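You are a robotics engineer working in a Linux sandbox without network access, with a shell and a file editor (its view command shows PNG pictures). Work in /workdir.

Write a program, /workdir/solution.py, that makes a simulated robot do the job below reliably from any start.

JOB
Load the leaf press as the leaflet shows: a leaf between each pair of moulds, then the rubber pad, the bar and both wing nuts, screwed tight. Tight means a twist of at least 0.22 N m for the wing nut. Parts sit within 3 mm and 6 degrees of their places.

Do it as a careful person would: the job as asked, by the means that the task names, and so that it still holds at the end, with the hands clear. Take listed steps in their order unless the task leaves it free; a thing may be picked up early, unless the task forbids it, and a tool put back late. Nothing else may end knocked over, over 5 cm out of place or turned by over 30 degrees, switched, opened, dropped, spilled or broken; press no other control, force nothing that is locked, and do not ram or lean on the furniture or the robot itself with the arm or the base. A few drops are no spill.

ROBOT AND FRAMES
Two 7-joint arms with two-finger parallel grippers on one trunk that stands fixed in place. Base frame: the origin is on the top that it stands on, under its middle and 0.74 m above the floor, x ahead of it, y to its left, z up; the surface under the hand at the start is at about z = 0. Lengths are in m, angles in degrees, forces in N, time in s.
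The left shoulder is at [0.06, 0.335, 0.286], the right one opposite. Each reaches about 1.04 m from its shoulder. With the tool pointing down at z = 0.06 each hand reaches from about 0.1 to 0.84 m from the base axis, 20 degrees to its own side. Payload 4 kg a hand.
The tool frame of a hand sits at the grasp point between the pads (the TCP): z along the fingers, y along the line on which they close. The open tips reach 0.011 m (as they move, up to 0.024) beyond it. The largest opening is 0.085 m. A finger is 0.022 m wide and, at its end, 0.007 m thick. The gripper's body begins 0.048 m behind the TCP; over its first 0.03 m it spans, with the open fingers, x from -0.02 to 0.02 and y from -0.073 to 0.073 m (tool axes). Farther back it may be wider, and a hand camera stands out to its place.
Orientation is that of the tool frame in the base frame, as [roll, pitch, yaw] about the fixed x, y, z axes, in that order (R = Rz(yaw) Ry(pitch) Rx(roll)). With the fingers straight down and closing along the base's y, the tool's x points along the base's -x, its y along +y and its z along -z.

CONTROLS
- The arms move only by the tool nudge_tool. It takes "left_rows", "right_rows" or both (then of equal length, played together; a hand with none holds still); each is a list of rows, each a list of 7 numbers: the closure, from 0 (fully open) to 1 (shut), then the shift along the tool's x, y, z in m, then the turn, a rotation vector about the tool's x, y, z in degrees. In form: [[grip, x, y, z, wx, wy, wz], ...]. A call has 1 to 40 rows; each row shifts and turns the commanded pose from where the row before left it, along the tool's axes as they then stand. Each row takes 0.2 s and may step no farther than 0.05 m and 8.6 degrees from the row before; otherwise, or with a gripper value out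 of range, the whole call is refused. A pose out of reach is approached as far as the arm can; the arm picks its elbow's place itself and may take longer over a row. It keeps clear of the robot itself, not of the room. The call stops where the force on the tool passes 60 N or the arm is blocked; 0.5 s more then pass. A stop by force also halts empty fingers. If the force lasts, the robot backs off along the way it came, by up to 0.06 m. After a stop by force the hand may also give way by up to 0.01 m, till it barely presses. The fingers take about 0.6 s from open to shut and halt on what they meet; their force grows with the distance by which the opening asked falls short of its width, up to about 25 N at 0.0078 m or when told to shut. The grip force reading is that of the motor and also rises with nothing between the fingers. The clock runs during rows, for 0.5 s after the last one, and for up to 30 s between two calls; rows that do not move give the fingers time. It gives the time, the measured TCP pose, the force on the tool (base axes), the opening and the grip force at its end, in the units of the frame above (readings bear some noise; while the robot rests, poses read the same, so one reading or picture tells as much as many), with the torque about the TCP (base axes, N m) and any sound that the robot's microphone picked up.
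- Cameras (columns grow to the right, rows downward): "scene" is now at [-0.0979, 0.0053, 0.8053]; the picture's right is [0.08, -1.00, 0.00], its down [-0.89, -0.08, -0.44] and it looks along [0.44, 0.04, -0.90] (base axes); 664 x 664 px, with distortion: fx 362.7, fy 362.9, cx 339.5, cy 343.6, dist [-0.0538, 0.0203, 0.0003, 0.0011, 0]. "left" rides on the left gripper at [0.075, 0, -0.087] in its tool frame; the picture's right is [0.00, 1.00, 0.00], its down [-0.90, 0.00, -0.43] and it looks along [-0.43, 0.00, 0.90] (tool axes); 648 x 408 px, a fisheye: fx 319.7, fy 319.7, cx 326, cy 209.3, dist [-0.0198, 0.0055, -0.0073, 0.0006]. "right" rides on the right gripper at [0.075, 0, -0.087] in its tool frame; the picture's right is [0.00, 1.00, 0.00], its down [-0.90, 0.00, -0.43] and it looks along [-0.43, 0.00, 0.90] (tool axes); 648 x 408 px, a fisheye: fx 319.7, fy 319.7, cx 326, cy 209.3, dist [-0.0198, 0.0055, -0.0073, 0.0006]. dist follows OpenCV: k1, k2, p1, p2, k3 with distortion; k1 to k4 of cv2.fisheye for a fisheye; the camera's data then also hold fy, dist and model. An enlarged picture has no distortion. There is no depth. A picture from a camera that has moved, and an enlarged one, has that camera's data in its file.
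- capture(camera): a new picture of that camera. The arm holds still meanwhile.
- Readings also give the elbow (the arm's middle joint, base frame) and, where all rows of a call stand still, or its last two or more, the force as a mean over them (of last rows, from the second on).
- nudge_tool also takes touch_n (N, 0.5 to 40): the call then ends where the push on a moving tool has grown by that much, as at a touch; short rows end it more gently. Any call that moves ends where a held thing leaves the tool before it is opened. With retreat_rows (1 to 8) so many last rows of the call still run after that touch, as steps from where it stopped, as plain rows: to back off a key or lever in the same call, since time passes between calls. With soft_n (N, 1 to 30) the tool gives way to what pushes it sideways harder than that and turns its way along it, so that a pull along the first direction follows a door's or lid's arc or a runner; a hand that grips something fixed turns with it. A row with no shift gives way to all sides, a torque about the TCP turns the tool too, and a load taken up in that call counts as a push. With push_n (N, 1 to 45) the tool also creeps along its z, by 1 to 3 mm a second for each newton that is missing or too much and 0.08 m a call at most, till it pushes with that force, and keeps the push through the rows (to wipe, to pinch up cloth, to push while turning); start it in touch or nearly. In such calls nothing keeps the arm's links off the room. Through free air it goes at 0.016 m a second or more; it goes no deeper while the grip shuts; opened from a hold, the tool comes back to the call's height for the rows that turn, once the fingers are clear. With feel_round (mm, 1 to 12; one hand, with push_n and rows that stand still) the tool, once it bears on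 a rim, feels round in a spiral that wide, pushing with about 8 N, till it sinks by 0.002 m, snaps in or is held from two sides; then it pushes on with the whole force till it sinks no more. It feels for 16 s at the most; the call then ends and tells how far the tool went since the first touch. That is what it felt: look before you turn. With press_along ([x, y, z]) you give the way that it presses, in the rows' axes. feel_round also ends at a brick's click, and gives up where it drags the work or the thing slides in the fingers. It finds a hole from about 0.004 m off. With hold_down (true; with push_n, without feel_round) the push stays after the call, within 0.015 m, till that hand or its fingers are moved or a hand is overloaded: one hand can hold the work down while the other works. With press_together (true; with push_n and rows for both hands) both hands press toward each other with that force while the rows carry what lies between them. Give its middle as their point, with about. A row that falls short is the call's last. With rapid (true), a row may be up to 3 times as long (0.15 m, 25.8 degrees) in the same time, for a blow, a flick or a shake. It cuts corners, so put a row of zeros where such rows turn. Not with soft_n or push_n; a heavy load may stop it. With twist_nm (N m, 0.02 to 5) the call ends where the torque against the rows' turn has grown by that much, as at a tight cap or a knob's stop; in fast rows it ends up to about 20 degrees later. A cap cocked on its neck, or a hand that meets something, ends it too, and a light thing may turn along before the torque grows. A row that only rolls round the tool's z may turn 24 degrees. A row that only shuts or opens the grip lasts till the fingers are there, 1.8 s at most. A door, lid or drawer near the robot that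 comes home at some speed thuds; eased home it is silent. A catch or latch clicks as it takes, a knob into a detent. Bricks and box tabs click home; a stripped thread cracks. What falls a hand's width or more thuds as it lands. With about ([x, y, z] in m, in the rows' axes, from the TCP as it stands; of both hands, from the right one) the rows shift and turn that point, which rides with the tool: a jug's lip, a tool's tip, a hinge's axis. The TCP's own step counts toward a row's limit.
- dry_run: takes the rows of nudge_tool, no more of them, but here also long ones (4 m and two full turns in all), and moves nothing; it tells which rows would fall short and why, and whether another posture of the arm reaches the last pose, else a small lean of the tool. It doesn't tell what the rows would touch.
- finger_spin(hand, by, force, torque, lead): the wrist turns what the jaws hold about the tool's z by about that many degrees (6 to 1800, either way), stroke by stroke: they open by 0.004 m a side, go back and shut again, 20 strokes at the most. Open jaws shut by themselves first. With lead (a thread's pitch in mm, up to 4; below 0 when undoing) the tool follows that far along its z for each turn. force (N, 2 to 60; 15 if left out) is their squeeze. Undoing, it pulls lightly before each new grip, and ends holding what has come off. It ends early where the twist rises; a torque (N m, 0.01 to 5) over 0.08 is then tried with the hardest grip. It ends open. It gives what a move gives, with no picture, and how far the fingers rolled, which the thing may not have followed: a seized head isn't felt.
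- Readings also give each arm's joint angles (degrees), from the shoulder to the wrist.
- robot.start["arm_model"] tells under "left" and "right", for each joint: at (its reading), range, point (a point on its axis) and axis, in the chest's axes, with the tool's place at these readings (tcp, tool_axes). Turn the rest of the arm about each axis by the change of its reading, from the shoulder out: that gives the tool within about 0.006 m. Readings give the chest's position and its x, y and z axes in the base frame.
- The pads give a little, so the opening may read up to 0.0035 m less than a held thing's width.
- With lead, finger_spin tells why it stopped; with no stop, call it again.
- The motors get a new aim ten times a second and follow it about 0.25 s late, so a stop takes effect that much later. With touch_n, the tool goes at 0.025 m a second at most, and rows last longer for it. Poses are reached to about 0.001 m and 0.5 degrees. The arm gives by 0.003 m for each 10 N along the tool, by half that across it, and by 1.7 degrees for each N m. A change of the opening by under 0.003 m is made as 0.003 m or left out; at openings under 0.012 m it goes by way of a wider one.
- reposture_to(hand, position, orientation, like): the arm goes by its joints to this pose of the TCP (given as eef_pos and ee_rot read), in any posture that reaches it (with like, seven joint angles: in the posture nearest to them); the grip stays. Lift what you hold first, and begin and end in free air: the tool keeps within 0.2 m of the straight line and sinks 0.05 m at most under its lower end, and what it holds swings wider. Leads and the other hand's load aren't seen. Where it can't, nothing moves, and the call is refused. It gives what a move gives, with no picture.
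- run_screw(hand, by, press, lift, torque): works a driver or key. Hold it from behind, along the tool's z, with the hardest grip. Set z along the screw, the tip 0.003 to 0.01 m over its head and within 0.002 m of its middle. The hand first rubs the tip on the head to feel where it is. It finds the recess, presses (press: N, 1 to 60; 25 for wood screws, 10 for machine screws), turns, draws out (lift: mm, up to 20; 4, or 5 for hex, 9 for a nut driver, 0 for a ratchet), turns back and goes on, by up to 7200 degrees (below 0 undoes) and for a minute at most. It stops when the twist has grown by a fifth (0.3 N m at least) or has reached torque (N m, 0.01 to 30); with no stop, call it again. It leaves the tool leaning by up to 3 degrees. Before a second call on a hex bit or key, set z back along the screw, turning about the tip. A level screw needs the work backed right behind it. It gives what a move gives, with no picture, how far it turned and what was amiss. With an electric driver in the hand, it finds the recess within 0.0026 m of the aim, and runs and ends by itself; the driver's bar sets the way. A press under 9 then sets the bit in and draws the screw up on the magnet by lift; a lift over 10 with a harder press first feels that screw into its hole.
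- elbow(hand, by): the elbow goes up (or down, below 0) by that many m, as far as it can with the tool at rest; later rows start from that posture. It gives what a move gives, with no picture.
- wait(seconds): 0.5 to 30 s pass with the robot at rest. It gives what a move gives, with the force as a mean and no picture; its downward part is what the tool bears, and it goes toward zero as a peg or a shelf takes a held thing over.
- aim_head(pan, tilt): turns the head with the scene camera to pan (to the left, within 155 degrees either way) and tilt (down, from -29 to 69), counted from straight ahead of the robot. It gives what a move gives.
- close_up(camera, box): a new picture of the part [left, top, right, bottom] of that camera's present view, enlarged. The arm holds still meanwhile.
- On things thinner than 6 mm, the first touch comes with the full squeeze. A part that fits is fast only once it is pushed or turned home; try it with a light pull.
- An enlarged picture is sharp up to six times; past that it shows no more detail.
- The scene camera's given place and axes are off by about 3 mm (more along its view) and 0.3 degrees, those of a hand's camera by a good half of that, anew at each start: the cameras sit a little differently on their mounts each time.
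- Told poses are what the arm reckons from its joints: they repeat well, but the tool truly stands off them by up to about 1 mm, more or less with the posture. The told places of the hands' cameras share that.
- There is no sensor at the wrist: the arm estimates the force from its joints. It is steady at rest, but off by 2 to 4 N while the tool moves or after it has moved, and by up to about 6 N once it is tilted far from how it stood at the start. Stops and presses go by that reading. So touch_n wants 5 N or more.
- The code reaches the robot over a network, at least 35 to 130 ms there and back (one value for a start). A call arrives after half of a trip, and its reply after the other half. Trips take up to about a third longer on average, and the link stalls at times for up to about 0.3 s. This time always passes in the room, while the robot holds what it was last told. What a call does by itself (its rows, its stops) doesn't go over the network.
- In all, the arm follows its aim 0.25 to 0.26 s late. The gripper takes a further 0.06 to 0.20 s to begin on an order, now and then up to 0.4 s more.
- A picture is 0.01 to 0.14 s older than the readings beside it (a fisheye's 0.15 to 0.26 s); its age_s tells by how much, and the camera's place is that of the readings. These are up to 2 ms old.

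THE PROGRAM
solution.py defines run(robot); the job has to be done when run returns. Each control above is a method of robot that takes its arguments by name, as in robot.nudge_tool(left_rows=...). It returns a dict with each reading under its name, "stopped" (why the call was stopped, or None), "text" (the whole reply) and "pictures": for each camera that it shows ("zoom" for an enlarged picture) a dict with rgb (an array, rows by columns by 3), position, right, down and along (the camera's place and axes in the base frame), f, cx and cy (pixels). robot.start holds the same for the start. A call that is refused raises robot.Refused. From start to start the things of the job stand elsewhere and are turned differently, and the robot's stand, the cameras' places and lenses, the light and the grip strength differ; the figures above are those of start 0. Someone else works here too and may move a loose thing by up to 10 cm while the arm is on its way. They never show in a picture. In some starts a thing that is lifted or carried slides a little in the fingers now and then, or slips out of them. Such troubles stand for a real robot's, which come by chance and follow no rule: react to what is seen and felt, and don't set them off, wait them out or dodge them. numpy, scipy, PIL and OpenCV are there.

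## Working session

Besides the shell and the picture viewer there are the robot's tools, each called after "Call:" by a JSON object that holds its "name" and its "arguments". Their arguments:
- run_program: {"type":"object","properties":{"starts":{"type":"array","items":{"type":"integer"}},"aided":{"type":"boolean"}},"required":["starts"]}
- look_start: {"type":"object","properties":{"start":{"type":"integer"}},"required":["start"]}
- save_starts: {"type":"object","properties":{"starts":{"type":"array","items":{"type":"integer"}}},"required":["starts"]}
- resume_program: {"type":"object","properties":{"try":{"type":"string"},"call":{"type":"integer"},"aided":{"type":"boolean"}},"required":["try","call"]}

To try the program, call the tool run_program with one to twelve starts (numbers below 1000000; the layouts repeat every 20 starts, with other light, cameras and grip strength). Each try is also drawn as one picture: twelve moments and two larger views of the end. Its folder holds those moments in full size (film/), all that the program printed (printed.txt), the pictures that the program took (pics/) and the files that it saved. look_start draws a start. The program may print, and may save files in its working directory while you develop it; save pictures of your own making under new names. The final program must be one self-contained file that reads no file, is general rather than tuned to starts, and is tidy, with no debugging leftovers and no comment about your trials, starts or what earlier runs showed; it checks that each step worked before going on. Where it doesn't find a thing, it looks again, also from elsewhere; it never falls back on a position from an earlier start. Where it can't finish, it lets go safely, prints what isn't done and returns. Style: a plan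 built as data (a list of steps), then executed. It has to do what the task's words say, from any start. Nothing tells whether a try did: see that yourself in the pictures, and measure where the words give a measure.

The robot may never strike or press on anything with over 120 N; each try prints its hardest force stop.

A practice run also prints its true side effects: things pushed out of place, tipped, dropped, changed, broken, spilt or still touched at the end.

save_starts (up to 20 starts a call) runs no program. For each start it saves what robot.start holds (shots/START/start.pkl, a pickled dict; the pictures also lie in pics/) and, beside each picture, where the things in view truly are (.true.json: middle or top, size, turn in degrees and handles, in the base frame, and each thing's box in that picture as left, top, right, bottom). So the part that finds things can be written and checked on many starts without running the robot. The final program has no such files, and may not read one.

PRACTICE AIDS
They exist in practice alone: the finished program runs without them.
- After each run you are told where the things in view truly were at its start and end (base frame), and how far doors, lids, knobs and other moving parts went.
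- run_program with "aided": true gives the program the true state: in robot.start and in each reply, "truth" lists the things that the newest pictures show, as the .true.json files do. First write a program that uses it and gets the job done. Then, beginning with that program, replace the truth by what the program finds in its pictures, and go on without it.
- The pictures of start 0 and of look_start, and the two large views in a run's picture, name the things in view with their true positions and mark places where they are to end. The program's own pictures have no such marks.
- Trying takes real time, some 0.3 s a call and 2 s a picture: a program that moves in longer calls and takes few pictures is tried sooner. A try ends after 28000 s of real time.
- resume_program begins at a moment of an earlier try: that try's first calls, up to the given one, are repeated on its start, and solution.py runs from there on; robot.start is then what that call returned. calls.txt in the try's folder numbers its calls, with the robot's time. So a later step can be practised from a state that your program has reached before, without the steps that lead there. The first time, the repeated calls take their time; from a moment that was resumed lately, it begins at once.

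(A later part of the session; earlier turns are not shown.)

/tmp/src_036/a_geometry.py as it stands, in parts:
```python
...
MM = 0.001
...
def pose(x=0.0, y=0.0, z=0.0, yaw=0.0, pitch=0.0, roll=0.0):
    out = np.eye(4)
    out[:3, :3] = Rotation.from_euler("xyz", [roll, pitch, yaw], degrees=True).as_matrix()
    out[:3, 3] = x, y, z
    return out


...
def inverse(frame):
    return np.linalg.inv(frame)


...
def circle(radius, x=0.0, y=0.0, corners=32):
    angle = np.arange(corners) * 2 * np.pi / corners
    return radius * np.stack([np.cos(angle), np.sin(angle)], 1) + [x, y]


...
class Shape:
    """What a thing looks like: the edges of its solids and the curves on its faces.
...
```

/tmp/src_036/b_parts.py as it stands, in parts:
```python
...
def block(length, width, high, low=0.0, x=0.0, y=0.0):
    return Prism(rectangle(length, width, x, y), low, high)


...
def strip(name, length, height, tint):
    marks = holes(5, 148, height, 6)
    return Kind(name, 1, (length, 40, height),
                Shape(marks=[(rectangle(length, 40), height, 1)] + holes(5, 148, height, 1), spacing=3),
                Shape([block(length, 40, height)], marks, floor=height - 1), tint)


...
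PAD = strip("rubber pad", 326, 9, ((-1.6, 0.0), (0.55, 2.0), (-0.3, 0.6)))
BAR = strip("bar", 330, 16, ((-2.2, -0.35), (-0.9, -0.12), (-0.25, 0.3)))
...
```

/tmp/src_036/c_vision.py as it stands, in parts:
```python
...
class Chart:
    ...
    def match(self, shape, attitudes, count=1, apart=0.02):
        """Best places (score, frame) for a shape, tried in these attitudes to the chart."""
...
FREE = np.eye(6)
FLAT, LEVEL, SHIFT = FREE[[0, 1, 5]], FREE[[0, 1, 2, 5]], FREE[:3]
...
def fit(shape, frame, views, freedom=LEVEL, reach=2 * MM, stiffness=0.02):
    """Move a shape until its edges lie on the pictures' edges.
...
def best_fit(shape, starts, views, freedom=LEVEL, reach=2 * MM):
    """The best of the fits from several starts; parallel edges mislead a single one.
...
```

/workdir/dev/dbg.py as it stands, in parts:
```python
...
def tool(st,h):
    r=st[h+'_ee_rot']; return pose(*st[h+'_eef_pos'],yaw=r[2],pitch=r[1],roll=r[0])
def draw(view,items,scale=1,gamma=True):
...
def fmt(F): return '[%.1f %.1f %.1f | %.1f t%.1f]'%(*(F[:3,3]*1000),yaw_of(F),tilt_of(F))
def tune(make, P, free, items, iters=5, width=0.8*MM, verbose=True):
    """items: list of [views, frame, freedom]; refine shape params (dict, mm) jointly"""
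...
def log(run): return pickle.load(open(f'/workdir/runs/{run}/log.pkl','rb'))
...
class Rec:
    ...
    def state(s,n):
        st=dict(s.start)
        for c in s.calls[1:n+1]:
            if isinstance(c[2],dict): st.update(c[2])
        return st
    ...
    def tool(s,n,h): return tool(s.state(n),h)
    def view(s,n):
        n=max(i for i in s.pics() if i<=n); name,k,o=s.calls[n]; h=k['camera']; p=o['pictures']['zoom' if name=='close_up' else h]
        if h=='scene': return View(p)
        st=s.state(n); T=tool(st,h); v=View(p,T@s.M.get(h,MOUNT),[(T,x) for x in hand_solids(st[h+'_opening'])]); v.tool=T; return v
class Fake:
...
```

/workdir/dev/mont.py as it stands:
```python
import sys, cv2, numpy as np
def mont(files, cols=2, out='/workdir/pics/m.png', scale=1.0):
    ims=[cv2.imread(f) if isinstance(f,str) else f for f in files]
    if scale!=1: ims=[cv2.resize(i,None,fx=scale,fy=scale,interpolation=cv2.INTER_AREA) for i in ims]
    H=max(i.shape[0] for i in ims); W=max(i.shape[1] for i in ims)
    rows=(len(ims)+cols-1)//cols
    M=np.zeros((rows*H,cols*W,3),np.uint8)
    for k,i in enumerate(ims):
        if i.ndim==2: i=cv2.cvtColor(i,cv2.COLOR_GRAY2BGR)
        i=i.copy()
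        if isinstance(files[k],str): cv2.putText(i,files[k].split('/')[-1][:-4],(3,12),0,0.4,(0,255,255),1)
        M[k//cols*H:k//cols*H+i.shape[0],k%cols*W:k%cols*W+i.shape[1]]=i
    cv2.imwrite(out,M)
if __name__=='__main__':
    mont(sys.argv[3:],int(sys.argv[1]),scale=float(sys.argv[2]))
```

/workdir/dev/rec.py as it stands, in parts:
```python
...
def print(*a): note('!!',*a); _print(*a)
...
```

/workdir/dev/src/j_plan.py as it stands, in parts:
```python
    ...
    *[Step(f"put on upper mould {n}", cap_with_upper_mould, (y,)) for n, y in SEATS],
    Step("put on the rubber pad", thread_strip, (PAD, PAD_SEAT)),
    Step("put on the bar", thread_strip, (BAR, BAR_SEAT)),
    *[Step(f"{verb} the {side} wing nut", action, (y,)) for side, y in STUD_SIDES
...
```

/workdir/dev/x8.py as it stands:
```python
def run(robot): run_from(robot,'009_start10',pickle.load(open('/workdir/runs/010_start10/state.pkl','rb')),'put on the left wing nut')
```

View /workdir/pics/m.png

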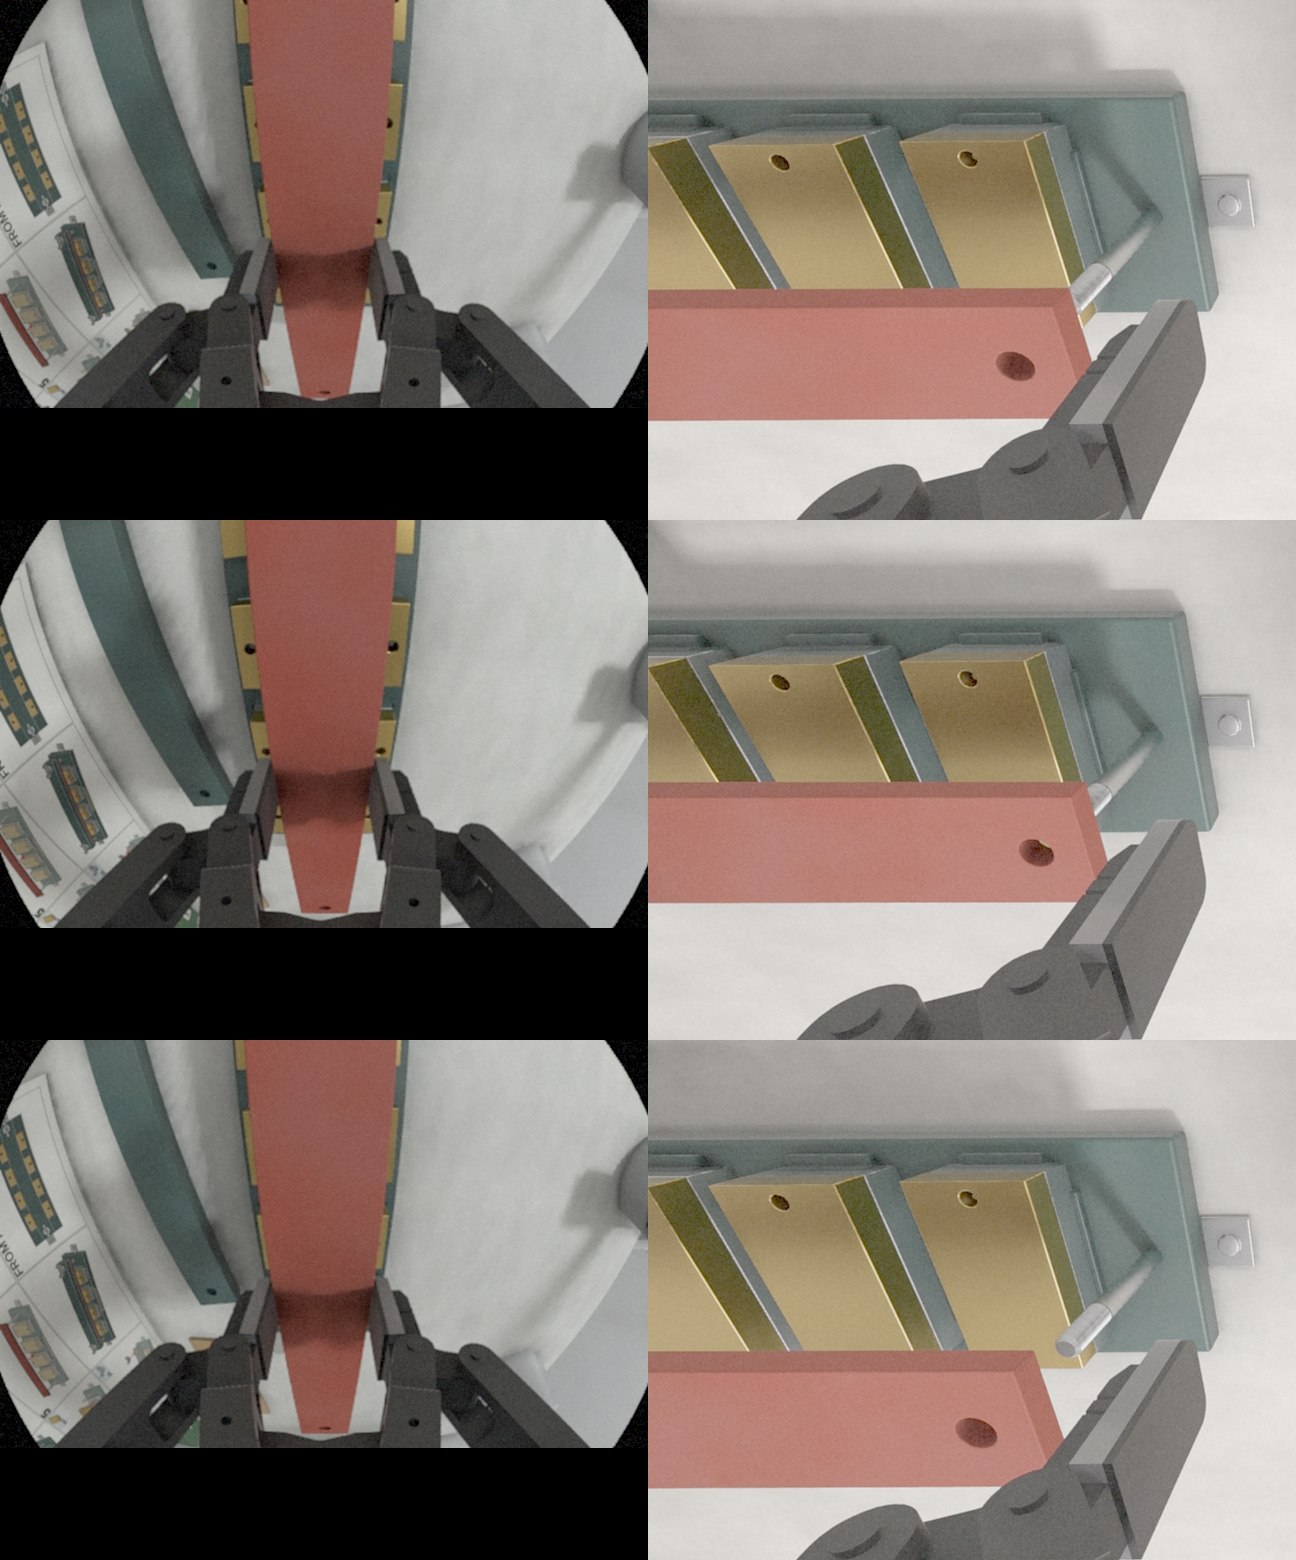

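```bash
cd /workdir && cat dev/src/b_parts.py | sed -n 1,52p && sed -n 98,191p dev/src/b_parts.py && cat dev/src/a_geometry.py | sed -n 60,163p
```

```text
# ---------------------------------------------------------------- the things on the bench
# A part's origin is the middle of its underside, with x along its length.
# The press's x points away from the robot and its y along the row of seats.

SEAT_Y = (99 * MM, -99 * MM, 33 * MM, -33 * MM)
STUD_Y = (148 * MM, -148 * MM)
PLATE_TOP, POCKET_DEPTH, PAD_SEAT, BAR_SEAT, NUT_SEAT = np.array([16, 1.5, 42, 51, 66.5]) * MM
THREAD_START, STUD_TOP, THREAD_PITCH = np.array([74.3, 86, 1.25]) * MM


def block(length, width, high, low=0.0, x=0.0, y=0.0):
    return Prism(rectangle(length, width, x, y), low, high)


def post(radius, high, low=0.0, x=0.0, y=0.0, corners=24):
    return Prism(circle(radius, x, y, corners), low, high)


def holes(radius, spread, height, weight):
    return [(circle(radius, end * spread), height, weight) for end in (1, -1)]


@dataclass(eq=False)
class Kind:
    """A sort of part. `face` serves to find it and `shape` to measure it from close by.

    `tint` bounds its brightness, red over green and green over blue, each as the
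    logarithm of the ratio to the table's. `engraving` tells which way up a mould lies.
    """
    name: str
    count: int
    size: tuple
    face: Shape
    shape: Shape
    tint: tuple
    solids: list = None
    rest: float = 0.0
    engraving: Shape = None

    def __post_init__(self):
        self.solids = self.solids or [block(*self.size)]
        self.length, self.width, self.height = np.array(self.size) * MM
        self.body = Shape(self.solids[:1]) if self.engraving else self.shape

    def resting(self, roll=0.0, rock=0.0, pitch=0.0):
        """Its frame when it lies over the origin, rolled about its length and rocked about its axis."""
        attitude = pose(roll=roll, pitch=pitch) @ pose(yaw=rock)
        corners = moved(attitude, np.vstack([solid.starts for solid in self.solids]))
        return pose(*-moved(attitude, [0, 0, self.height / 2])[:2], -corners[:, 2].min()) @ attitude


def strip(name, length, height, tint):

LEAFLET_LEAN = pose(pitch=-60)
LEAFLET_PRINT = [rectangle(18, 170, 283, 114)] + [
    rectangle(32, 112, x, y) for x in (44, 128, 218) for y in (-135, 0, 135)]
LEAFLET_SOLID = Prism(np.array([[0, 0], [155, 0], [155, 257], [148, 257]]), -210, 210, pose(roll=90))
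TABLE_TOP = block(3000, 3000, 0, -100)
ROOM_SOLIDS = [block(100, 3000, 2000, x=450), block(3000, 100, 2000, y=670), block(3000, 800, 11, y=-1000),
               block(140, 200, 80, x=325, y=470)]
ROBOT_SOLIDS = [post(55, 900, corners=12)] + [post(52, 340, x=60, y=y, corners=12) for y in (330, -330)]


@dataclass(eq=False)
class Part:
    """`astray`: it lies tumbled or on top of something. `unchecked`: its leaf needs a look."""
    kind: Kind
    frame: np.ndarray
    astray: bool = False
    unchecked: bool = False

    @property
    def shape(self):
        return self.kind.body if self.astray else self.kind.shape

    @property
    def solids(self):
        return [(self.frame, solid) for solid in self.kind.solids]

    @property
    def middle(self):
        return moved(self.frame, [0, 0, self.kind.height / 2])

    @property
    def floor(self):
        """The height of what it lies on."""
        return min(moved(self.frame, solid.starts)[:, 2].min() for solid in self.kind.solids)

    @property
    def fallen(self):
        return tilt_of(self.frame) > 45

    @property
    def rocked(self):
        return self.fallen and abs(self.frame[2, 0]) > 0.15


# ---------------------------------------------------------------- the hand

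MOUNT = pose(0.075, 0, -0.087, pitch=-25.47) @ pose(yaw=90)
DOWN = pose(pitch=180)
WIDEST, FINGER_END = 0.0853, 0.007


def finger_pads():
    """The open finger pads in the tool's axes; they calibrate the hand's camera."""
    angle = np.radians(np.linspace(0, 90, 6))
    arc = np.c_[6.1 + 4.87 * np.cos(angle), 5.3 + 4.87 * np.sin(angle)]
    outline = np.vstack([[[-10.97, -27], [10.97, -27]], arc, arc[::-1] * [-1, 1]])
    layers = [(42.6, 44.16), (44.16, 49.23), (-44.16, -42.6), (-49.23, -44.16)]
    return Shape([Prism(outline, *layer, pose(x=-0.2 * MM, z=0.3 * MM, roll=90)) for layer in layers], spacing=1, floor=-23)


PADS = finger_pads()


def tip_reach(opening):
    """How far the finger tips reach beyond the TCP; they swing on links as they shut."""
    return np.sqrt(0.0575 ** 2 - (0.037 - (WIDEST - opening) / 2) ** 2) - 0.0328


def hand_solids(opening):
    """What of the hand stands in its own camera's way."""
    inner, tip = opening / 2 / MM - 0.7, tip_reach(opening) / MM + 1
    solids = [block(44, 150, -47, -80)]
    for side in (1, -1):
        solids += [block(24, 15, tip, tip - 40, y=side * (inner + 7.5)),
                   block(34, 40, tip - 36, -60, y=side * (inner + 17))]
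    return solids


@lru_cache(maxsize=64)
def hand_balls(opening):
    """The hand as balls (x, y, z, radius) in the tool's axes."""
    inner, tip = opening / 2 / MM, tip_reach(opening) / MM
    corners = np.array([(inner, tip, 9), (inner + 7, tip, 9), (inner + 13, tip - 6, 8),
                        (inner + 13, tip - 27, 8), (inner + 14, tip - 36, 13.5),
                        (inner + 31, tip - 45, 13.5), (62 + inner / 6, -76, 13.5)])
    profile = [(inner, tip - 4, 11), (inner + 7, tip - 4, 11), (inner + 7, tip - 12, 11)]
    for a, b in zip(corners, corners[1:]):
        profile += list(np.linspace(a, b, int(abs(b[0] - a[0]) / 4 + abs(b[1] - a[1]) / 12) + 2))
    balls = [(x * half, side * y, z, 0) for y, z, half in profile
             for side in (1, -1) for x in np.linspace(-1, 1, 5)]
    balls += [(0, y, -67, 20) for y in (-20, 0, 20)] + [(0, 0, z, 46) for z in range(-110, -320, -40)]
    balls += [(78, 0, -100, 24), (55, 0, -108, 20)] + [(56, y, -165, 28) for y in (-28, 0, 28)]
    return np.array(balls) * MM


def gap_between(a, b):
    return np.linalg.norm(a[:2, 3] - b[:2, 3])


def wrapped(angle, period=360.0):
    return (angle + period / 2) % period - period / 2


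def unit(vectors):
    return vectors / np.maximum(np.linalg.norm(vectors, axis=-1, keepdims=True), 1e-12)


def rectangle(length, width, x=0.0, y=0.0):
    return np.array([[-1, -1], [1, -1], [1, 1], [-1, 1]]) * [length / 2, width / 2] + [x, y]


def circle(radius, x=0.0, y=0.0, corners=32):
    angle = np.arange(corners) * 2 * np.pi / corners
    return radius * np.stack([np.cos(angle), np.sin(angle)], 1) + [x, y]


def lens(length, width, corners=16):
    """Outline of a leaf, pointed at both ends."""
    u = np.linspace(-1, 1, corners + 1)[:-1]
    side = np.stack([u * length / 2, -width / 2 * (1 - np.abs(u) ** 2.06)], 1)
    return np.vstack([side, -side])


class Prism:
    """A convex solid: an anticlockwise outline (mm) between two heights (mm)."""

    def __init__(self, outline, low, high, frame=None):
        frame = np.eye(4) if frame is None else frame
        count = len(outline)
        foot = moved(frame, np.c_[outline, np.full(count, low)] * MM)
        top = moved(frame, np.c_[outline, np.full(count, high)] * MM)
        up = np.tile(frame[:3, 2], (count, 1))
        sides = unit(np.cross(np.roll(top, -1, 0) - top, up))
        self.normals = np.vstack([sides, up[:1], -up[:1]])
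        self.offsets = np.sum(self.normals * np.vstack([top, top[:1], foot[:1]]), 1)
        self.starts = np.vstack([top, foot, foot])
        self.ends = np.vstack([np.roll(top, -1, 0), np.roll(foot, -1, 0), top])
        self.faces = np.stack([np.vstack([sides] * 3),
                               np.vstack([up, -up, np.roll(sides, 1, 0)])], 1)

    def hides(self, points, eye):
        """Which points cannot be seen from the eye for this solid."""
        outside = points @ self.normals.T - self.offsets + 0.1 * MM
        rate = (eye - points) @ self.normals.T
        crossing = -outside / np.where(np.abs(rate) < 1e-12, 1e-12, rate)
        enters = np.where(rate < 0, crossing, 0.0).max(1)
        leaves = np.where(rate >= 0, crossing, 1.0).min(1)
        return enters < leaves

    def distance(self, points):
        return (points @ self.normals.T - self.offsets).max(-1)


class Shape:
    """What a thing looks like: the edges of its solids and the curves on its faces.

    A mark is (outline in mm, height in mm, weight); at height 0 it is on the underside.
    Edges lower than `floor` (mm) are left out, because shadows blur them.
    """

    def __init__(self, solids=(), marks=(), spacing=1.5, floor=-np.inf):
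        self.solids = list(solids)
        lines = [(a, b, faces, 1.0) for solid in self.solids
                 for a, b, faces in zip(solid.starts, solid.ends, solid.faces)]
        for outline, height, weight in marks:
            ring = np.c_[outline, np.full(len(outline), height)] * MM
            sides = np.array([[0, 0, 1.0], [0, 0, -1.0]]) * (1 if height > 0 else -1)
            lines += [(a, b, sides, weight) for a, b in zip(ring, np.roll(ring, -1, 0))]
        points, tangents, faces, weights = [], [], [], []
        for a, b, face_pair, weight in lines:
            length = np.linalg.norm(b - a) / (spacing * MM)
            count = max(1, round(length))
            for share in (np.arange(count) + 0.5) / count:
                points.append(a + share * (b - a))
                tangents.append(unit(b - a))
                faces.append(face_pair)
                weights.append(weight * length / count)
        keep = np.array(points)[:, 2] > floor * MM
        self.points, self.tangents, self.faces, self.weights = (
            np.array(v)[keep] for v in (points, tangents, faces, weights))
        bend = np.sum(self.faces[:, 0] * self.faces[:, 1], 1)
        self.crease, self.drawn = bend < 0.5, bend < -0.99

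    def outline(self, frame, eye, hidden_by=()):
        """Visible edge points, tangents and weights, in the thing's own axes."""
        own_eye = moved(inverse(frame), eye)
        facing = np.einsum("nkj,nj->nk", self.faces, own_eye - self.points) > 0
        seen = np.where(self.crease, facing.any(1), facing[:, 0] != facing[:, 1])
        seen = np.where(self.drawn, facing[:, 0], seen)
        for solid in self.solids:
            seen &= self.drawn | ~solid.hides(self.points, own_eye)
        for place, solid in hidden_by:
            back = inverse(place)
            seen &= ~solid.hides(moved(back @ frame, self.points), moved(back, eye))
        return self.points[seen], self.tangents[seen], self.weights[seen]
```

```bash
cd /workdir && cat > /tmp/a.py <<'E'
exec(open('/workdir/dev/dbg.py').read())
R=Rec('036_start54')
F0=pose(0.2302,0.0253,0,83.9)@pose(0.0002,0.0017,0,-0.2)
H=inverse(R.tool(375,'left'))@F0
ims=[]
for a,b in ((383,384),(397,398)):
    va,vb=R.view(a),R.view(b); F=R.tool(a,'left')@H
    sw=np.vstack([LEVEL,[0,0,0,*R.tool(a,'left')[:3,1]]])
    for nm,vs in (('own',[va]),('helper',[vb]),('both',[va,vb])):
        for fn,fr in (('level',LEVEL),('swivel',sw),('free',FREE)):
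            G,s=best_fit(PAD.shape,[F@pose(x=x*MM,z=z*MM) for x in (0,-3,3) for z in (0,-2,2)],vs,fr,2.5*MM)
            E=inverse(F)@G
            print(a,nm,fn,fmt(E),np.degrees(Rotation.from_matrix(E[:3,:3]).as_rotvec()),'%.2f'%s)
    ims+= [draw(va,[(PAD.shape,G)],2)[:816,324:972],draw(vb,[(PAD.shape,G)],1)]
mont(ims,2)
E
python /tmp/a.py
```

```text
383 own level [-0.0 -0.5 -3.3 | -0.0 t0.0] [-0.    0.   -0.01] 0.95
383 own swivel [-3.0 -0.5 -3.5 | -0.0 t0.3] [-0.    0.25 -0.02] 0.95
383 own free [-0.0 -0.5 -3.5 | -0.0 t0.6] [ 0.58  0.24 -0.02] 0.95
383 helper level [4.9 6.9 -5.3 | 0.3 t0.0] [ 0.   -0.    0.25] 0.96
383 helper swivel [6.5 5.2 -3.2 | -0.9 t1.4] [ 0.   -1.42 -0.88] 0.90
383 helper free [1.3 -0.6 3.3 | -1.0 t3.8] [-3.47 -1.65 -1.08] 0.98
383 both level [3.8 -0.5 -3.5 | 0.0 t0.0] [ 0.   -0.    0.05] 0.65
383 both swivel [-1.1 0.3 0.2 | -0.1 t0.5] [-0.    0.47 -0.12] 0.67
383 both free [-0.7 0.4 2.0 | 0.1 t3.9] [-3.93 -0.34  0.07] 0.82
397 own level [-0.0 -0.6 -1.5 | -0.1 t0.0] [-0.    0.   -0.14] 0.81
397 own swivel [-0.0 -0.5 -3.0 | 0.0 t1.8] [-0.    1.8   0.02] 0.94
397 own free [-3.0 -0.5 -2.9 | 0.0 t1.8] [0.21 1.8  0.01] 0.94
397 helper level [-5.0 -5.1 3.5 | -0.9 t0.0] [-0.03  0.   -0.89] 0.50
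397 helper swivel [-11.6 -2.3 -0.3 | 1.7 t3.8] [0.05 3.76 1.69] 0.55
397 helper free [-8.1 0.2 -3.0 | 1.4 t3.9] [2.06 3.35 1.32] 0.54
397 both level [-1.5 -0.9 -1.2 | -0.4 t0.0] [-0.01  0.   -0.39] 0.59
397 both swivel [-3.3 -0.5 -3.0 | 0.0 t1.3] [0.   1.32 0.05] 0.70
397 both free [-4.1 -0.3 -2.4 | 0.0 t3.1] [2.61 1.6  0.01] 0.72
```

View /workdir/pics/m.png

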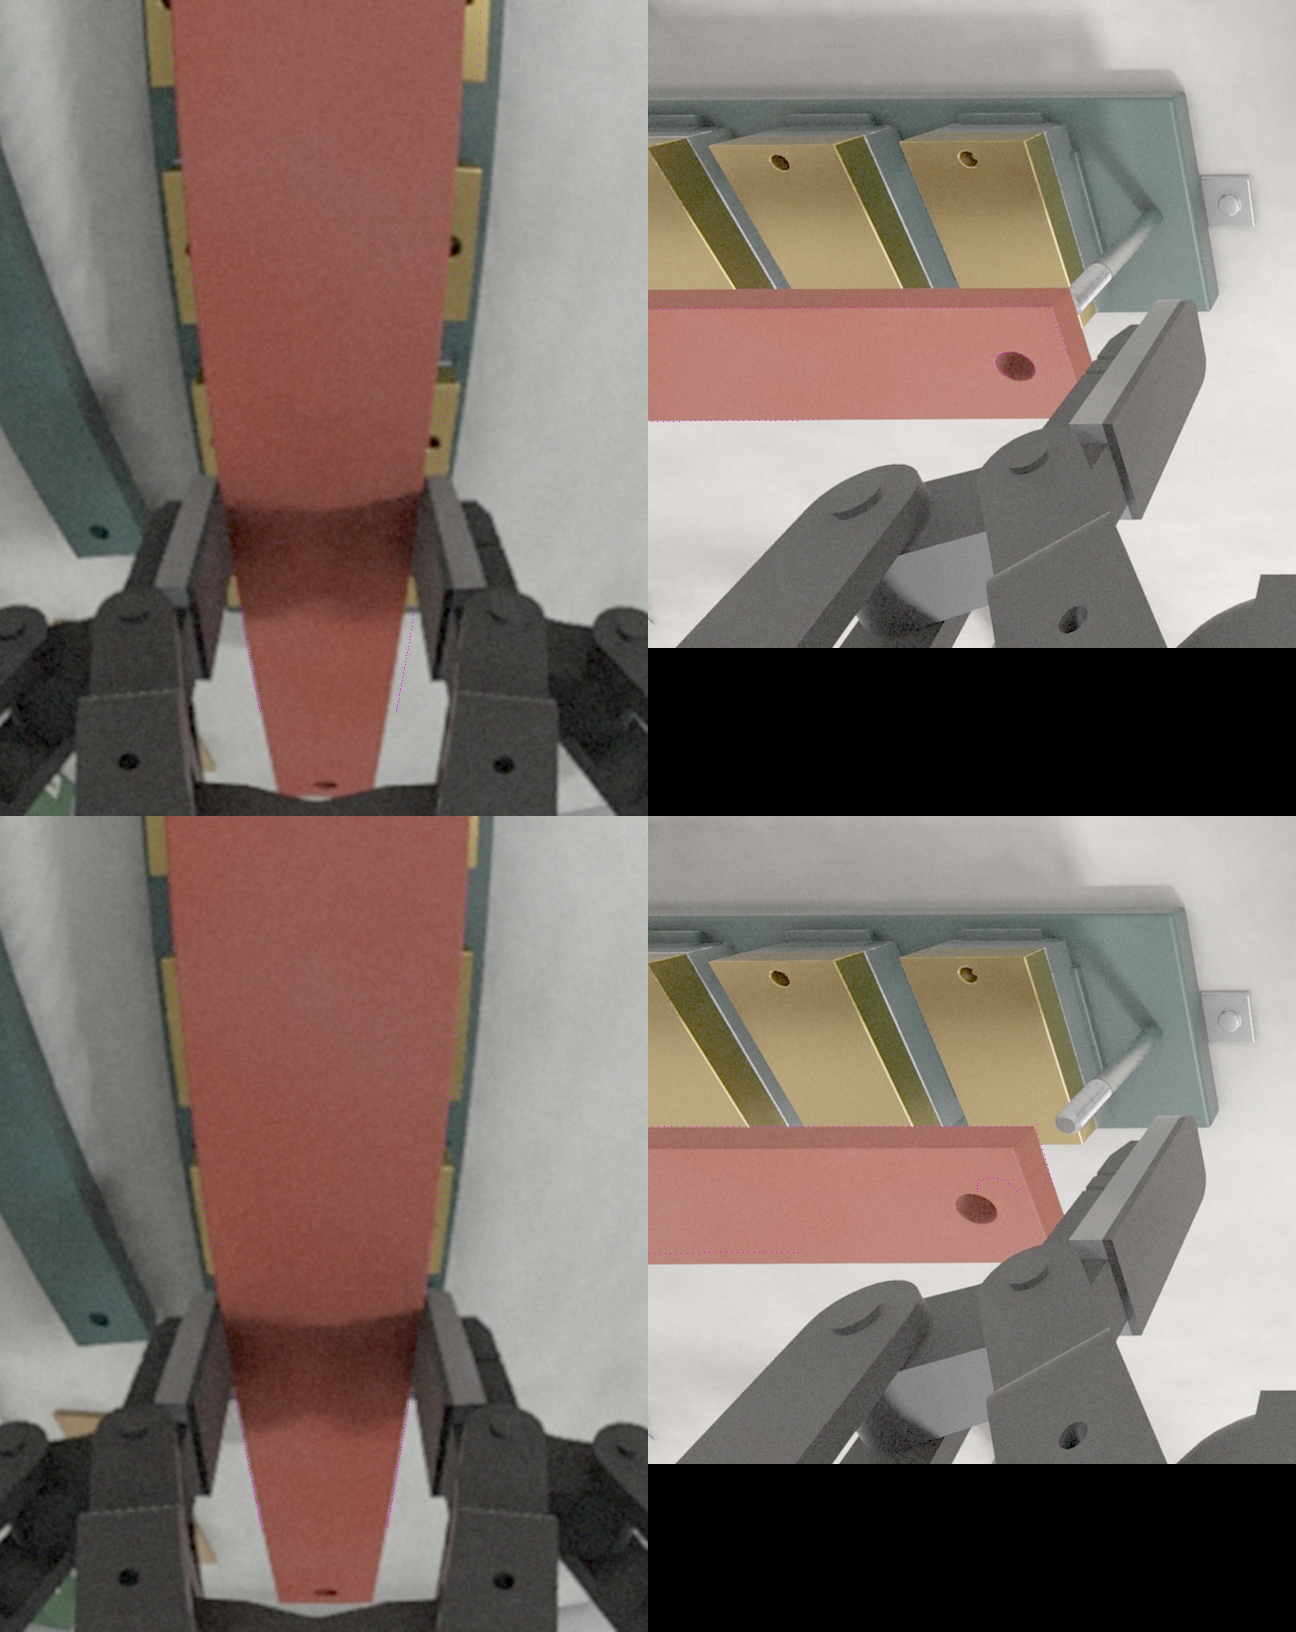

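```bash
cd /workdir && cat > /tmp/strips.py <<'E'
exec(open('/workdir/dev/dbg.py').read())
import re
def strip_cases(runs):
    out=[]
    for run in runs:
        L=open(f'/workdir/runs/{run}/log.txt').read().split('\n'); R=None; kind=None
        for l in L:
            m=re.match(r'\s*(\d+) (.*)',l)
            if not m: continue
            n,t=int(m[1]),m[2].strip()
            if t.startswith('put on the rubber pad'): kind=PAD
            elif t.startswith('put on the bar'): kind=BAR
            elif t.startswith('put on the left'): kind=None
            if not kind: continue
            nums=lambda s:[float(x) for x in re.findall(r'-?\d+\.\d+',s)]
            if ' grip ' in t:
                R=R or Rec(run); side=t.split()[0]; v=nums(t[t.index('['):]); F=pose(*np.array(v[:3])*MM,v[3]); F00=F; sights=[]; k=0
            elif t.startswith('sighted'):
                v=nums(t); sights.append((n,F)); F=F@pose(*np.array(v[:3])*MM,v[3]); last=n
            elif t.startswith('in hand'):
                H=inverse(R.tool(last+1,side))@F
                out.append(dict(run=run,kind=kind,n=n,k=k,side=side,views=[R.view(n-1),R.view(n)],tool=R.tool(n,side),H=H,opening=R.state(n)[side+'_opening'],log=t,sights=[(R.view(a),G) for a,G in sights] if k==0 else [])); k+=1
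    return out
E
cat > /tmp/a.py <<'E'
exec(open('/tmp/strips.py').read())
runs=[d.split('/')[-1] for p in ('024','036') for d in sorted(glob.glob(f'/workdir/runs/{p}*'))]
C=strip_cases(runs)
for c in C:
    for v in c['views']+[s[0] for s in c['sights']]: v.hidden_by=v.hidden_by
print(len(C))
def pack(c): 
    d=dict(c); d['kind']=c['kind'].name; f=lambda v:(v.picture,v.frame,v.tool,[ (a) for a,b in v.hidden_by])
    return d
for c in C:
    if c['k']==0: print(c['run'],c['kind'].name,c['n'],c['side'],'%.1f'%(c['opening']*1000),max(d['k'] for d in C if d['run']==c['run'] and d['kind'] is c['kind'] and 0<=d['n']-c['n']<70)+1,c['log'][:60])
E
python /tmp/a.py
```

```text
122
024_start41 rubber pad 425 right 38.5 4 in hand [0.5 -0.1 -1.6 | -0.5 t1.8] [ 0.01 -1.83 -0.51] 0.66
024_start41 bar 476 right 40.0 2 in hand [-0.4 0.1 1.3 | 0.1 t0.3] [0.   0.35 0.09] 0.76 [0.6
024_start42 rubber pad 322 left 38.4 2 in hand [1.2 1.2 3.0 | 0.1 t0.9] [ 0.   -0.88  0.11] 0.71 [1
024_start42 bar 356 left 40.0 2 in hand [-0.2 -0.3 -0.3 | 0.1 t0.5] [-0.    0.46  0.07] 0.81
024_start45 rubber pad 492 left 38.9 2 in hand [0.5 -0.0 -2.1 | -0.2 t0.7] [ 0.    0.69 -0.19] 0.69
024_start45 bar 531 right 40.1 2 in hand [-7.7 0.1 -0.1 | -0.2 t0.6] [-0.   -0.57 -0.16] 0.86
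024_start47 rubber pad 398 right 38.9 2 in hand [2.3 -0.3 -0.4 | -0.6 t1.4] [-0.01 -1.41 -0.6 ] 0.71
024_start47 bar 436 right 40.1 2 in hand [-0.2 -0.2 -4.4 | -0.0 t0.2] [-0.    0.18 -0.04] 0.8
024_start49 rubber pad 355 left 38.8 4 in hand [-1.3 -0.3 -2.3 | -0.2 t0.6] [-0.   -0.62 -0.22] 0.7
024_start49 bar 404 right 39.9 2 in hand [0.5 -0.2 -0.3 | -0.0 t0.2] [ 0.    0.23 -0.  ] 0.81
036_start50 rubber pad 387 left 38.5 2 in hand [1.0 -0.2 -2.4 | 0.0 t1.3] [-0.   -1.27  0.04] 0.72 
036_start50 bar 434 right 39.9 4 in hand [-3.2 -0.2 0.2 | -0.0 t0.1] [ 0.    0.13 -0.04] 0.72
036_start51 rubber pad 371 left 38.3 2 in hand [1.0 0.1 -2.5 | -0.2 t0.7] [ 0.    0.75 -0.18] 0.71 
036_start51 bar 405 right 40.0 8 in hand [8.1 -0.2 -0.7 | 0.0 t1.3] [-0.    1.28  0.  ] 0.72 
036_start51 bar 496 right 40.0 2 in hand [0.5 -0.3 0.2 | -0.1 t0.3] [ 0.    0.33 -0.07] 0.82 
036_start52 rubber pad 328 left 38.4 4 in hand [-3.0 -0.9 4.2 | -0.8 t2.6] [ 0.01  2.56 -0.8 ] 0.69
036_start52 bar 389 right 40.1 2 in hand [1.6 -0.3 -0.9 | -0.1 t0.2] [ 0.    0.22 -0.12] 0.83
036_start53 rubber pad 432 right 38.5 2 in hand [-1.2 0.5 -2.1 | 0.2 t0.9] [ 0.   -0.86  0.18] 0.71 
036_start53 bar 465 right 40.0 8 in hand [7.4 -0.3 0.3 | -0.2 t0.3] [-0.   -0.29 -0.21] 0.71 
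036_start53 bar 558 right 40.0 8 in hand [5.1 -0.3 0.1 | -0.2 t0.0] [ 0.   -0.03 -0.15] 0.71 
036_start53 bar 659 right 40.0 2 in hand [2.3 -0.4 0.1 | -0.2 t0.4] [ 0.   -0.36 -0.18] 0.87 
036_start54 rubber pad 384 left 38.5 8 in hand [-4.6 -1.2 1.1 | 0.3 t1.6] [-0.    1.55  0.33] 0.72 
036_start54 rubber pad 488 left 38.5 8 in hand [-5.1 -1.1 1.4 | 0.4 t1.6] [-0.    1.56  0.41] 0.70 
036_start54 rubber pad 577 left 38.5 8 in hand [-4.3 -1.2 1.0 | 0.3 t1.4] [0.   1.45 0.25] 0.71 [-0
036_start54 rubber pad 676 left 38.5 2 in hand [-1.0 0.6 0.2 | -0.1 t0.5] [-0.    0.52 -0.12] 0.69 
036_start55 rubber pad 357 left 38.4 4 in hand [2.8 1.2 3.3 | 0.1 t1.5] [ 0.01 -1.47  0.05] 0.73 [2
036_start55 bar 411 left 40.1 2 in hand [0.4 -0.3 0.3 | 0.1 t0.1] [-0.    0.07  0.07] 0.91 [
036_start56 rubber pad 325 right 38.1 2 in hand [-1.1 0.1 -2.3 | 0.2 t1.3] [-0.    1.27  0.16] 0.72 
036_start56 bar 355 right 39.9 2 in hand [1.4 -0.2 0.5 | 0.1 t0.3] [ 0.   -0.26  0.14] 0.80 [
036_start58 rubber pad 340 right 38.8 2 in hand [-2.7 -0.2 -0.7 | 0.1 t1.3] [0.   1.26 0.05] 0.69 [0
036_start58 bar 380 right 39.9 8 in hand [2.9 -0.0 0.9 | -0.1 t0.8] [-0.   -0.81 -0.1 ] 0.76 
036_start58 bar 473 right 39.9 2 in hand [-7.8 -0.0 0.9 | 0.1 t0.6] [ 0.   -0.58  0.06] 0.83 
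036_start59 rubber pad 422 right 38.4 2 in hand [0.5 -1.1 2.6 | -0.1 t1.1] [-0.  -1.1 -0.1] 0.79 [1.
036_start59 bar 458 right 40.0 2 in hand [1.2 -0.5 0.2 | -0.2 t0.3] [ 0.   -0.28 -0.2 ] 0.84 
036_start60 rubber pad 342 left 38.4 2 in hand [2.0 1.4 4.1 | 0.1 t1.7] [ 0.   -1.66  0.14] 0.72 [2
```

```bash
cd /workdir && cat > /tmp/a.py <<'E'
exec(open('/tmp/strips.py').read())
runs=[d.split('/')[-1] for p in ('024','036') for d in sorted(glob.glob(f'/workdir/runs/{p}*'))]
C=strip_cases(runs)
def make(L=326,W=38.5,Hh=9,r=5,ry=5,sp=148):
    marks=[(circle(1,0)*[r,ry]+[e*sp,0],Hh,6) for e in (1,-1)]
    return Shape([block(L,W,Hh)],marks,floor=-1)
for c in C:
    if c['k'] or c['kind'] is not PAD: continue
    F=c['tool']@c['H']; sw=np.vstack([LEVEL,[0,0,0,*c['tool'][:3,1]]])
    S=make(W=c['opening']/MM)
    G0,s0=best_fit(S,[F@pose(z=z*MM,pitch=p) for z in (0,-2,2,-4) for p in (0,1,-1)],c['views'][:1],sw,2.5*MM)
    G,s=max((fit(S,G0@pose(x=x*MM),c['views'],sw) for x in range(-12,13,3)),key=lambda h:h[1])
    P=tune(make,dict(L=326,W=c['opening']/MM,Hh=9,r=5,ry=5,sp=148),['W','Hh','L','r','ry'],[[c['views'],G,sw]],verbose=False)
    G2,s2=fit(make(**P),G,c['views'],sw)
    print(c['run'],'%.1f'%(c['opening']/MM),fmt(inverse(F)@G0),'%.2f'%s0,fmt(inverse(F)@G),'%.2f'%s,{k:round(v,1) for k,v in P.items()},'%.2f'%s2)
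E
python /tmp/a.py
```

```text
024_start41 38.5 [-0.0 0.1 -1.1 | -0.1 t0.5] 0.96 [-1.9 0.2 0.3 | 0.0 t0.2] 0.65 {'L': 325.2, 'W': 37.5, 'Hh': 8.8, 'r': 5.1, 'ry': 4.9, 'sp': 148} 0.96
024_start42 38.4 [0.0 -1.2 -0.5 | -0.0 t0.3] 0.94 [0.5 -1.0 1.3 | -0.2 t0.0] 0.80 {'L': 325.8, 'W': 37.6, 'Hh': 9.0, 'r': 5.0, 'ry': 4.9, 'sp': 148} 0.93
024_start45 38.9 [-0.0 -1.3 -1.1 | 0.0 t0.1] 0.97 [-0.6 -1.4 -2.0 | -0.1 t0.5] 0.71 {'L': 325.3, 'W': 39.2, 'Hh': 8.8, 'r': 4.9, 'ry': 4.9, 'sp': 148} 0.71
024_start47 38.9 [-0.0 0.1 -0.9 | -0.1 t0.2] 0.95 [-0.3 0.2 0.1 | 0.0 t0.2] 0.64 {'L': 325.2, 'W': 37.8, 'Hh': 8.8, 'r': 5.1, 'ry': 5.0, 'sp': 148} 0.96
024_start49 38.8 [0.0 -1.2 -0.8 | -0.2 t0.3] 0.95 [-1.6 -1.3 -0.4 | -0.2 t0.2] 0.96 {'L': 326.1, 'W': 38.5, 'Hh': 9.0, 'r': 5.0, 'ry': 5.0, 'sp': 148} 0.97
036_start50 38.5 [0.0 1.1 -0.8 | 0.0 t0.2] 0.93 [-0.4 0.8 -0.3 | -0.2 t0.0] 0.76 {'L': 325.5, 'W': 37.6, 'Hh': 8.7, 'r': 5.0, 'ry': 4.9, 'sp': 148} 0.97
036_start51 38.3 [-0.0 0.1 -0.5 | 0.0 t0.2] 0.95 [0.7 0.1 -0.1 | -0.2 t0.0] 0.91 {'L': 325.9, 'W': 37.8, 'Hh': 8.9, 'r': 5.0, 'ry': 4.9, 'sp': 148} 0.96
036_start52 38.4 [-0.0 -0.7 -0.2 | -0.2 t0.4] 0.96 [-0.6 -0.8 0.4 | -0.3 t0.2] 0.90 {'L': 325.7, 'W': 37.8, 'Hh': 9.0, 'r': 5.0, 'ry': 4.9, 'sp': 148} 0.96
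036_start53 38.5 [-0.0 -0.2 -0.1 | -0.1 t0.3] 0.95 [-0.9 -0.2 -0.1 | 0.1 t0.3] 0.92 {'L': 325.5, 'W': 38.1, 'Hh': 8.8, 'r': 5.2, 'ry': 4.9, 'sp': 148} 0.96
036_start54 38.5 [-0.0 -0.5 -0.1 | -0.0 t0.2] 0.95 [-0.2 -0.5 -0.2 | -0.0 t0.4] 0.48 {'L': 326.4, 'W': 38.7, 'Hh': 8.3, 'r': 4.9, 'ry': 4.8, 'sp': 148} 0.51
036_start54 38.5 [-0.0 -0.7 -0.1 | -0.0 t0.2] 0.96 [-9.8 -0.7 -0.1 | -0.0 t0.2] 0.49 {'L': 326.2, 'W': 38.6, 'Hh': 8.9, 'r': 5.1, 'ry': 5.1, 'sp': 148} 0.49
036_start54 38.5 [0.0 0.1 -0.1 | -0.1 t0.1] 0.95 [-9.0 0.1 -0.1 | -0.0 t0.1] 0.49 {'L': 325.4, 'W': 38.6, 'Hh': 9.1, 'r': 5.0, 'ry': 5.3, 'sp': 148} 0.50
036_start54 38.5 [-0.0 -0.7 -0.1 | 0.1 t0.2] 0.94 [-1.5 -0.7 -0.5 | 0.0 t1.0] 0.50 {'L': 325.4, 'W': 37.2, 'Hh': 8.8, 'r': 4.9, 'ry': 4.9, 'sp': 148} 0.95
036_start55 38.4 [-0.0 -0.7 -0.3 | -0.1 t0.1] 0.97 [2.1 -0.7 0.8 | -0.2 t0.2] 0.88 {'L': 325.7, 'W': 37.9, 'Hh': 8.9, 'r': 5.0, 'ry': 5.0, 'sp': 148} 0.98
036_start56 38.1 [-0.0 0.3 0.1 | -0.1 t0.1] 0.97 [0.1 -0.2 0.4 | 0.3 t0.2] 0.86 {'L': 325.3, 'W': 37.4, 'Hh': 8.8, 'r': 5.1, 'ry': 4.9, 'sp': 148} 0.97
036_start58 38.8 [0.0 0.0 -0.3 | -0.2 t0.3] 0.95 [0.5 0.1 -0.2 | -0.2 t0.3] 0.43 {'L': 326.0, 'W': 38.7, 'Hh': 9.2, 'r': 4.9, 'ry': 5.1, 'sp': 148} 0.43
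036_start59 38.4 [-0.0 0.1 0.1 | -0.0 t0.2] 0.97 [0.2 -0.1 0.4 | 0.2 t0.2] 0.95 {'L': 325.5, 'W': 38.0, 'Hh': 8.8, 'r': 5.1, 'ry': 4.9, 'sp': 148} 0.97
036_start60 38.4 [-0.0 -0.6 -0.5 | -0.1 t0.1] 0.97 [1.1 -0.7 0.2 | -0.3 t0.1] 0.79 {'L': 326.1, 'W': 37.7, 'Hh': 8.8, 'r': 5.0, 'ry': 4.9, 'sp': 148} 0.95
```

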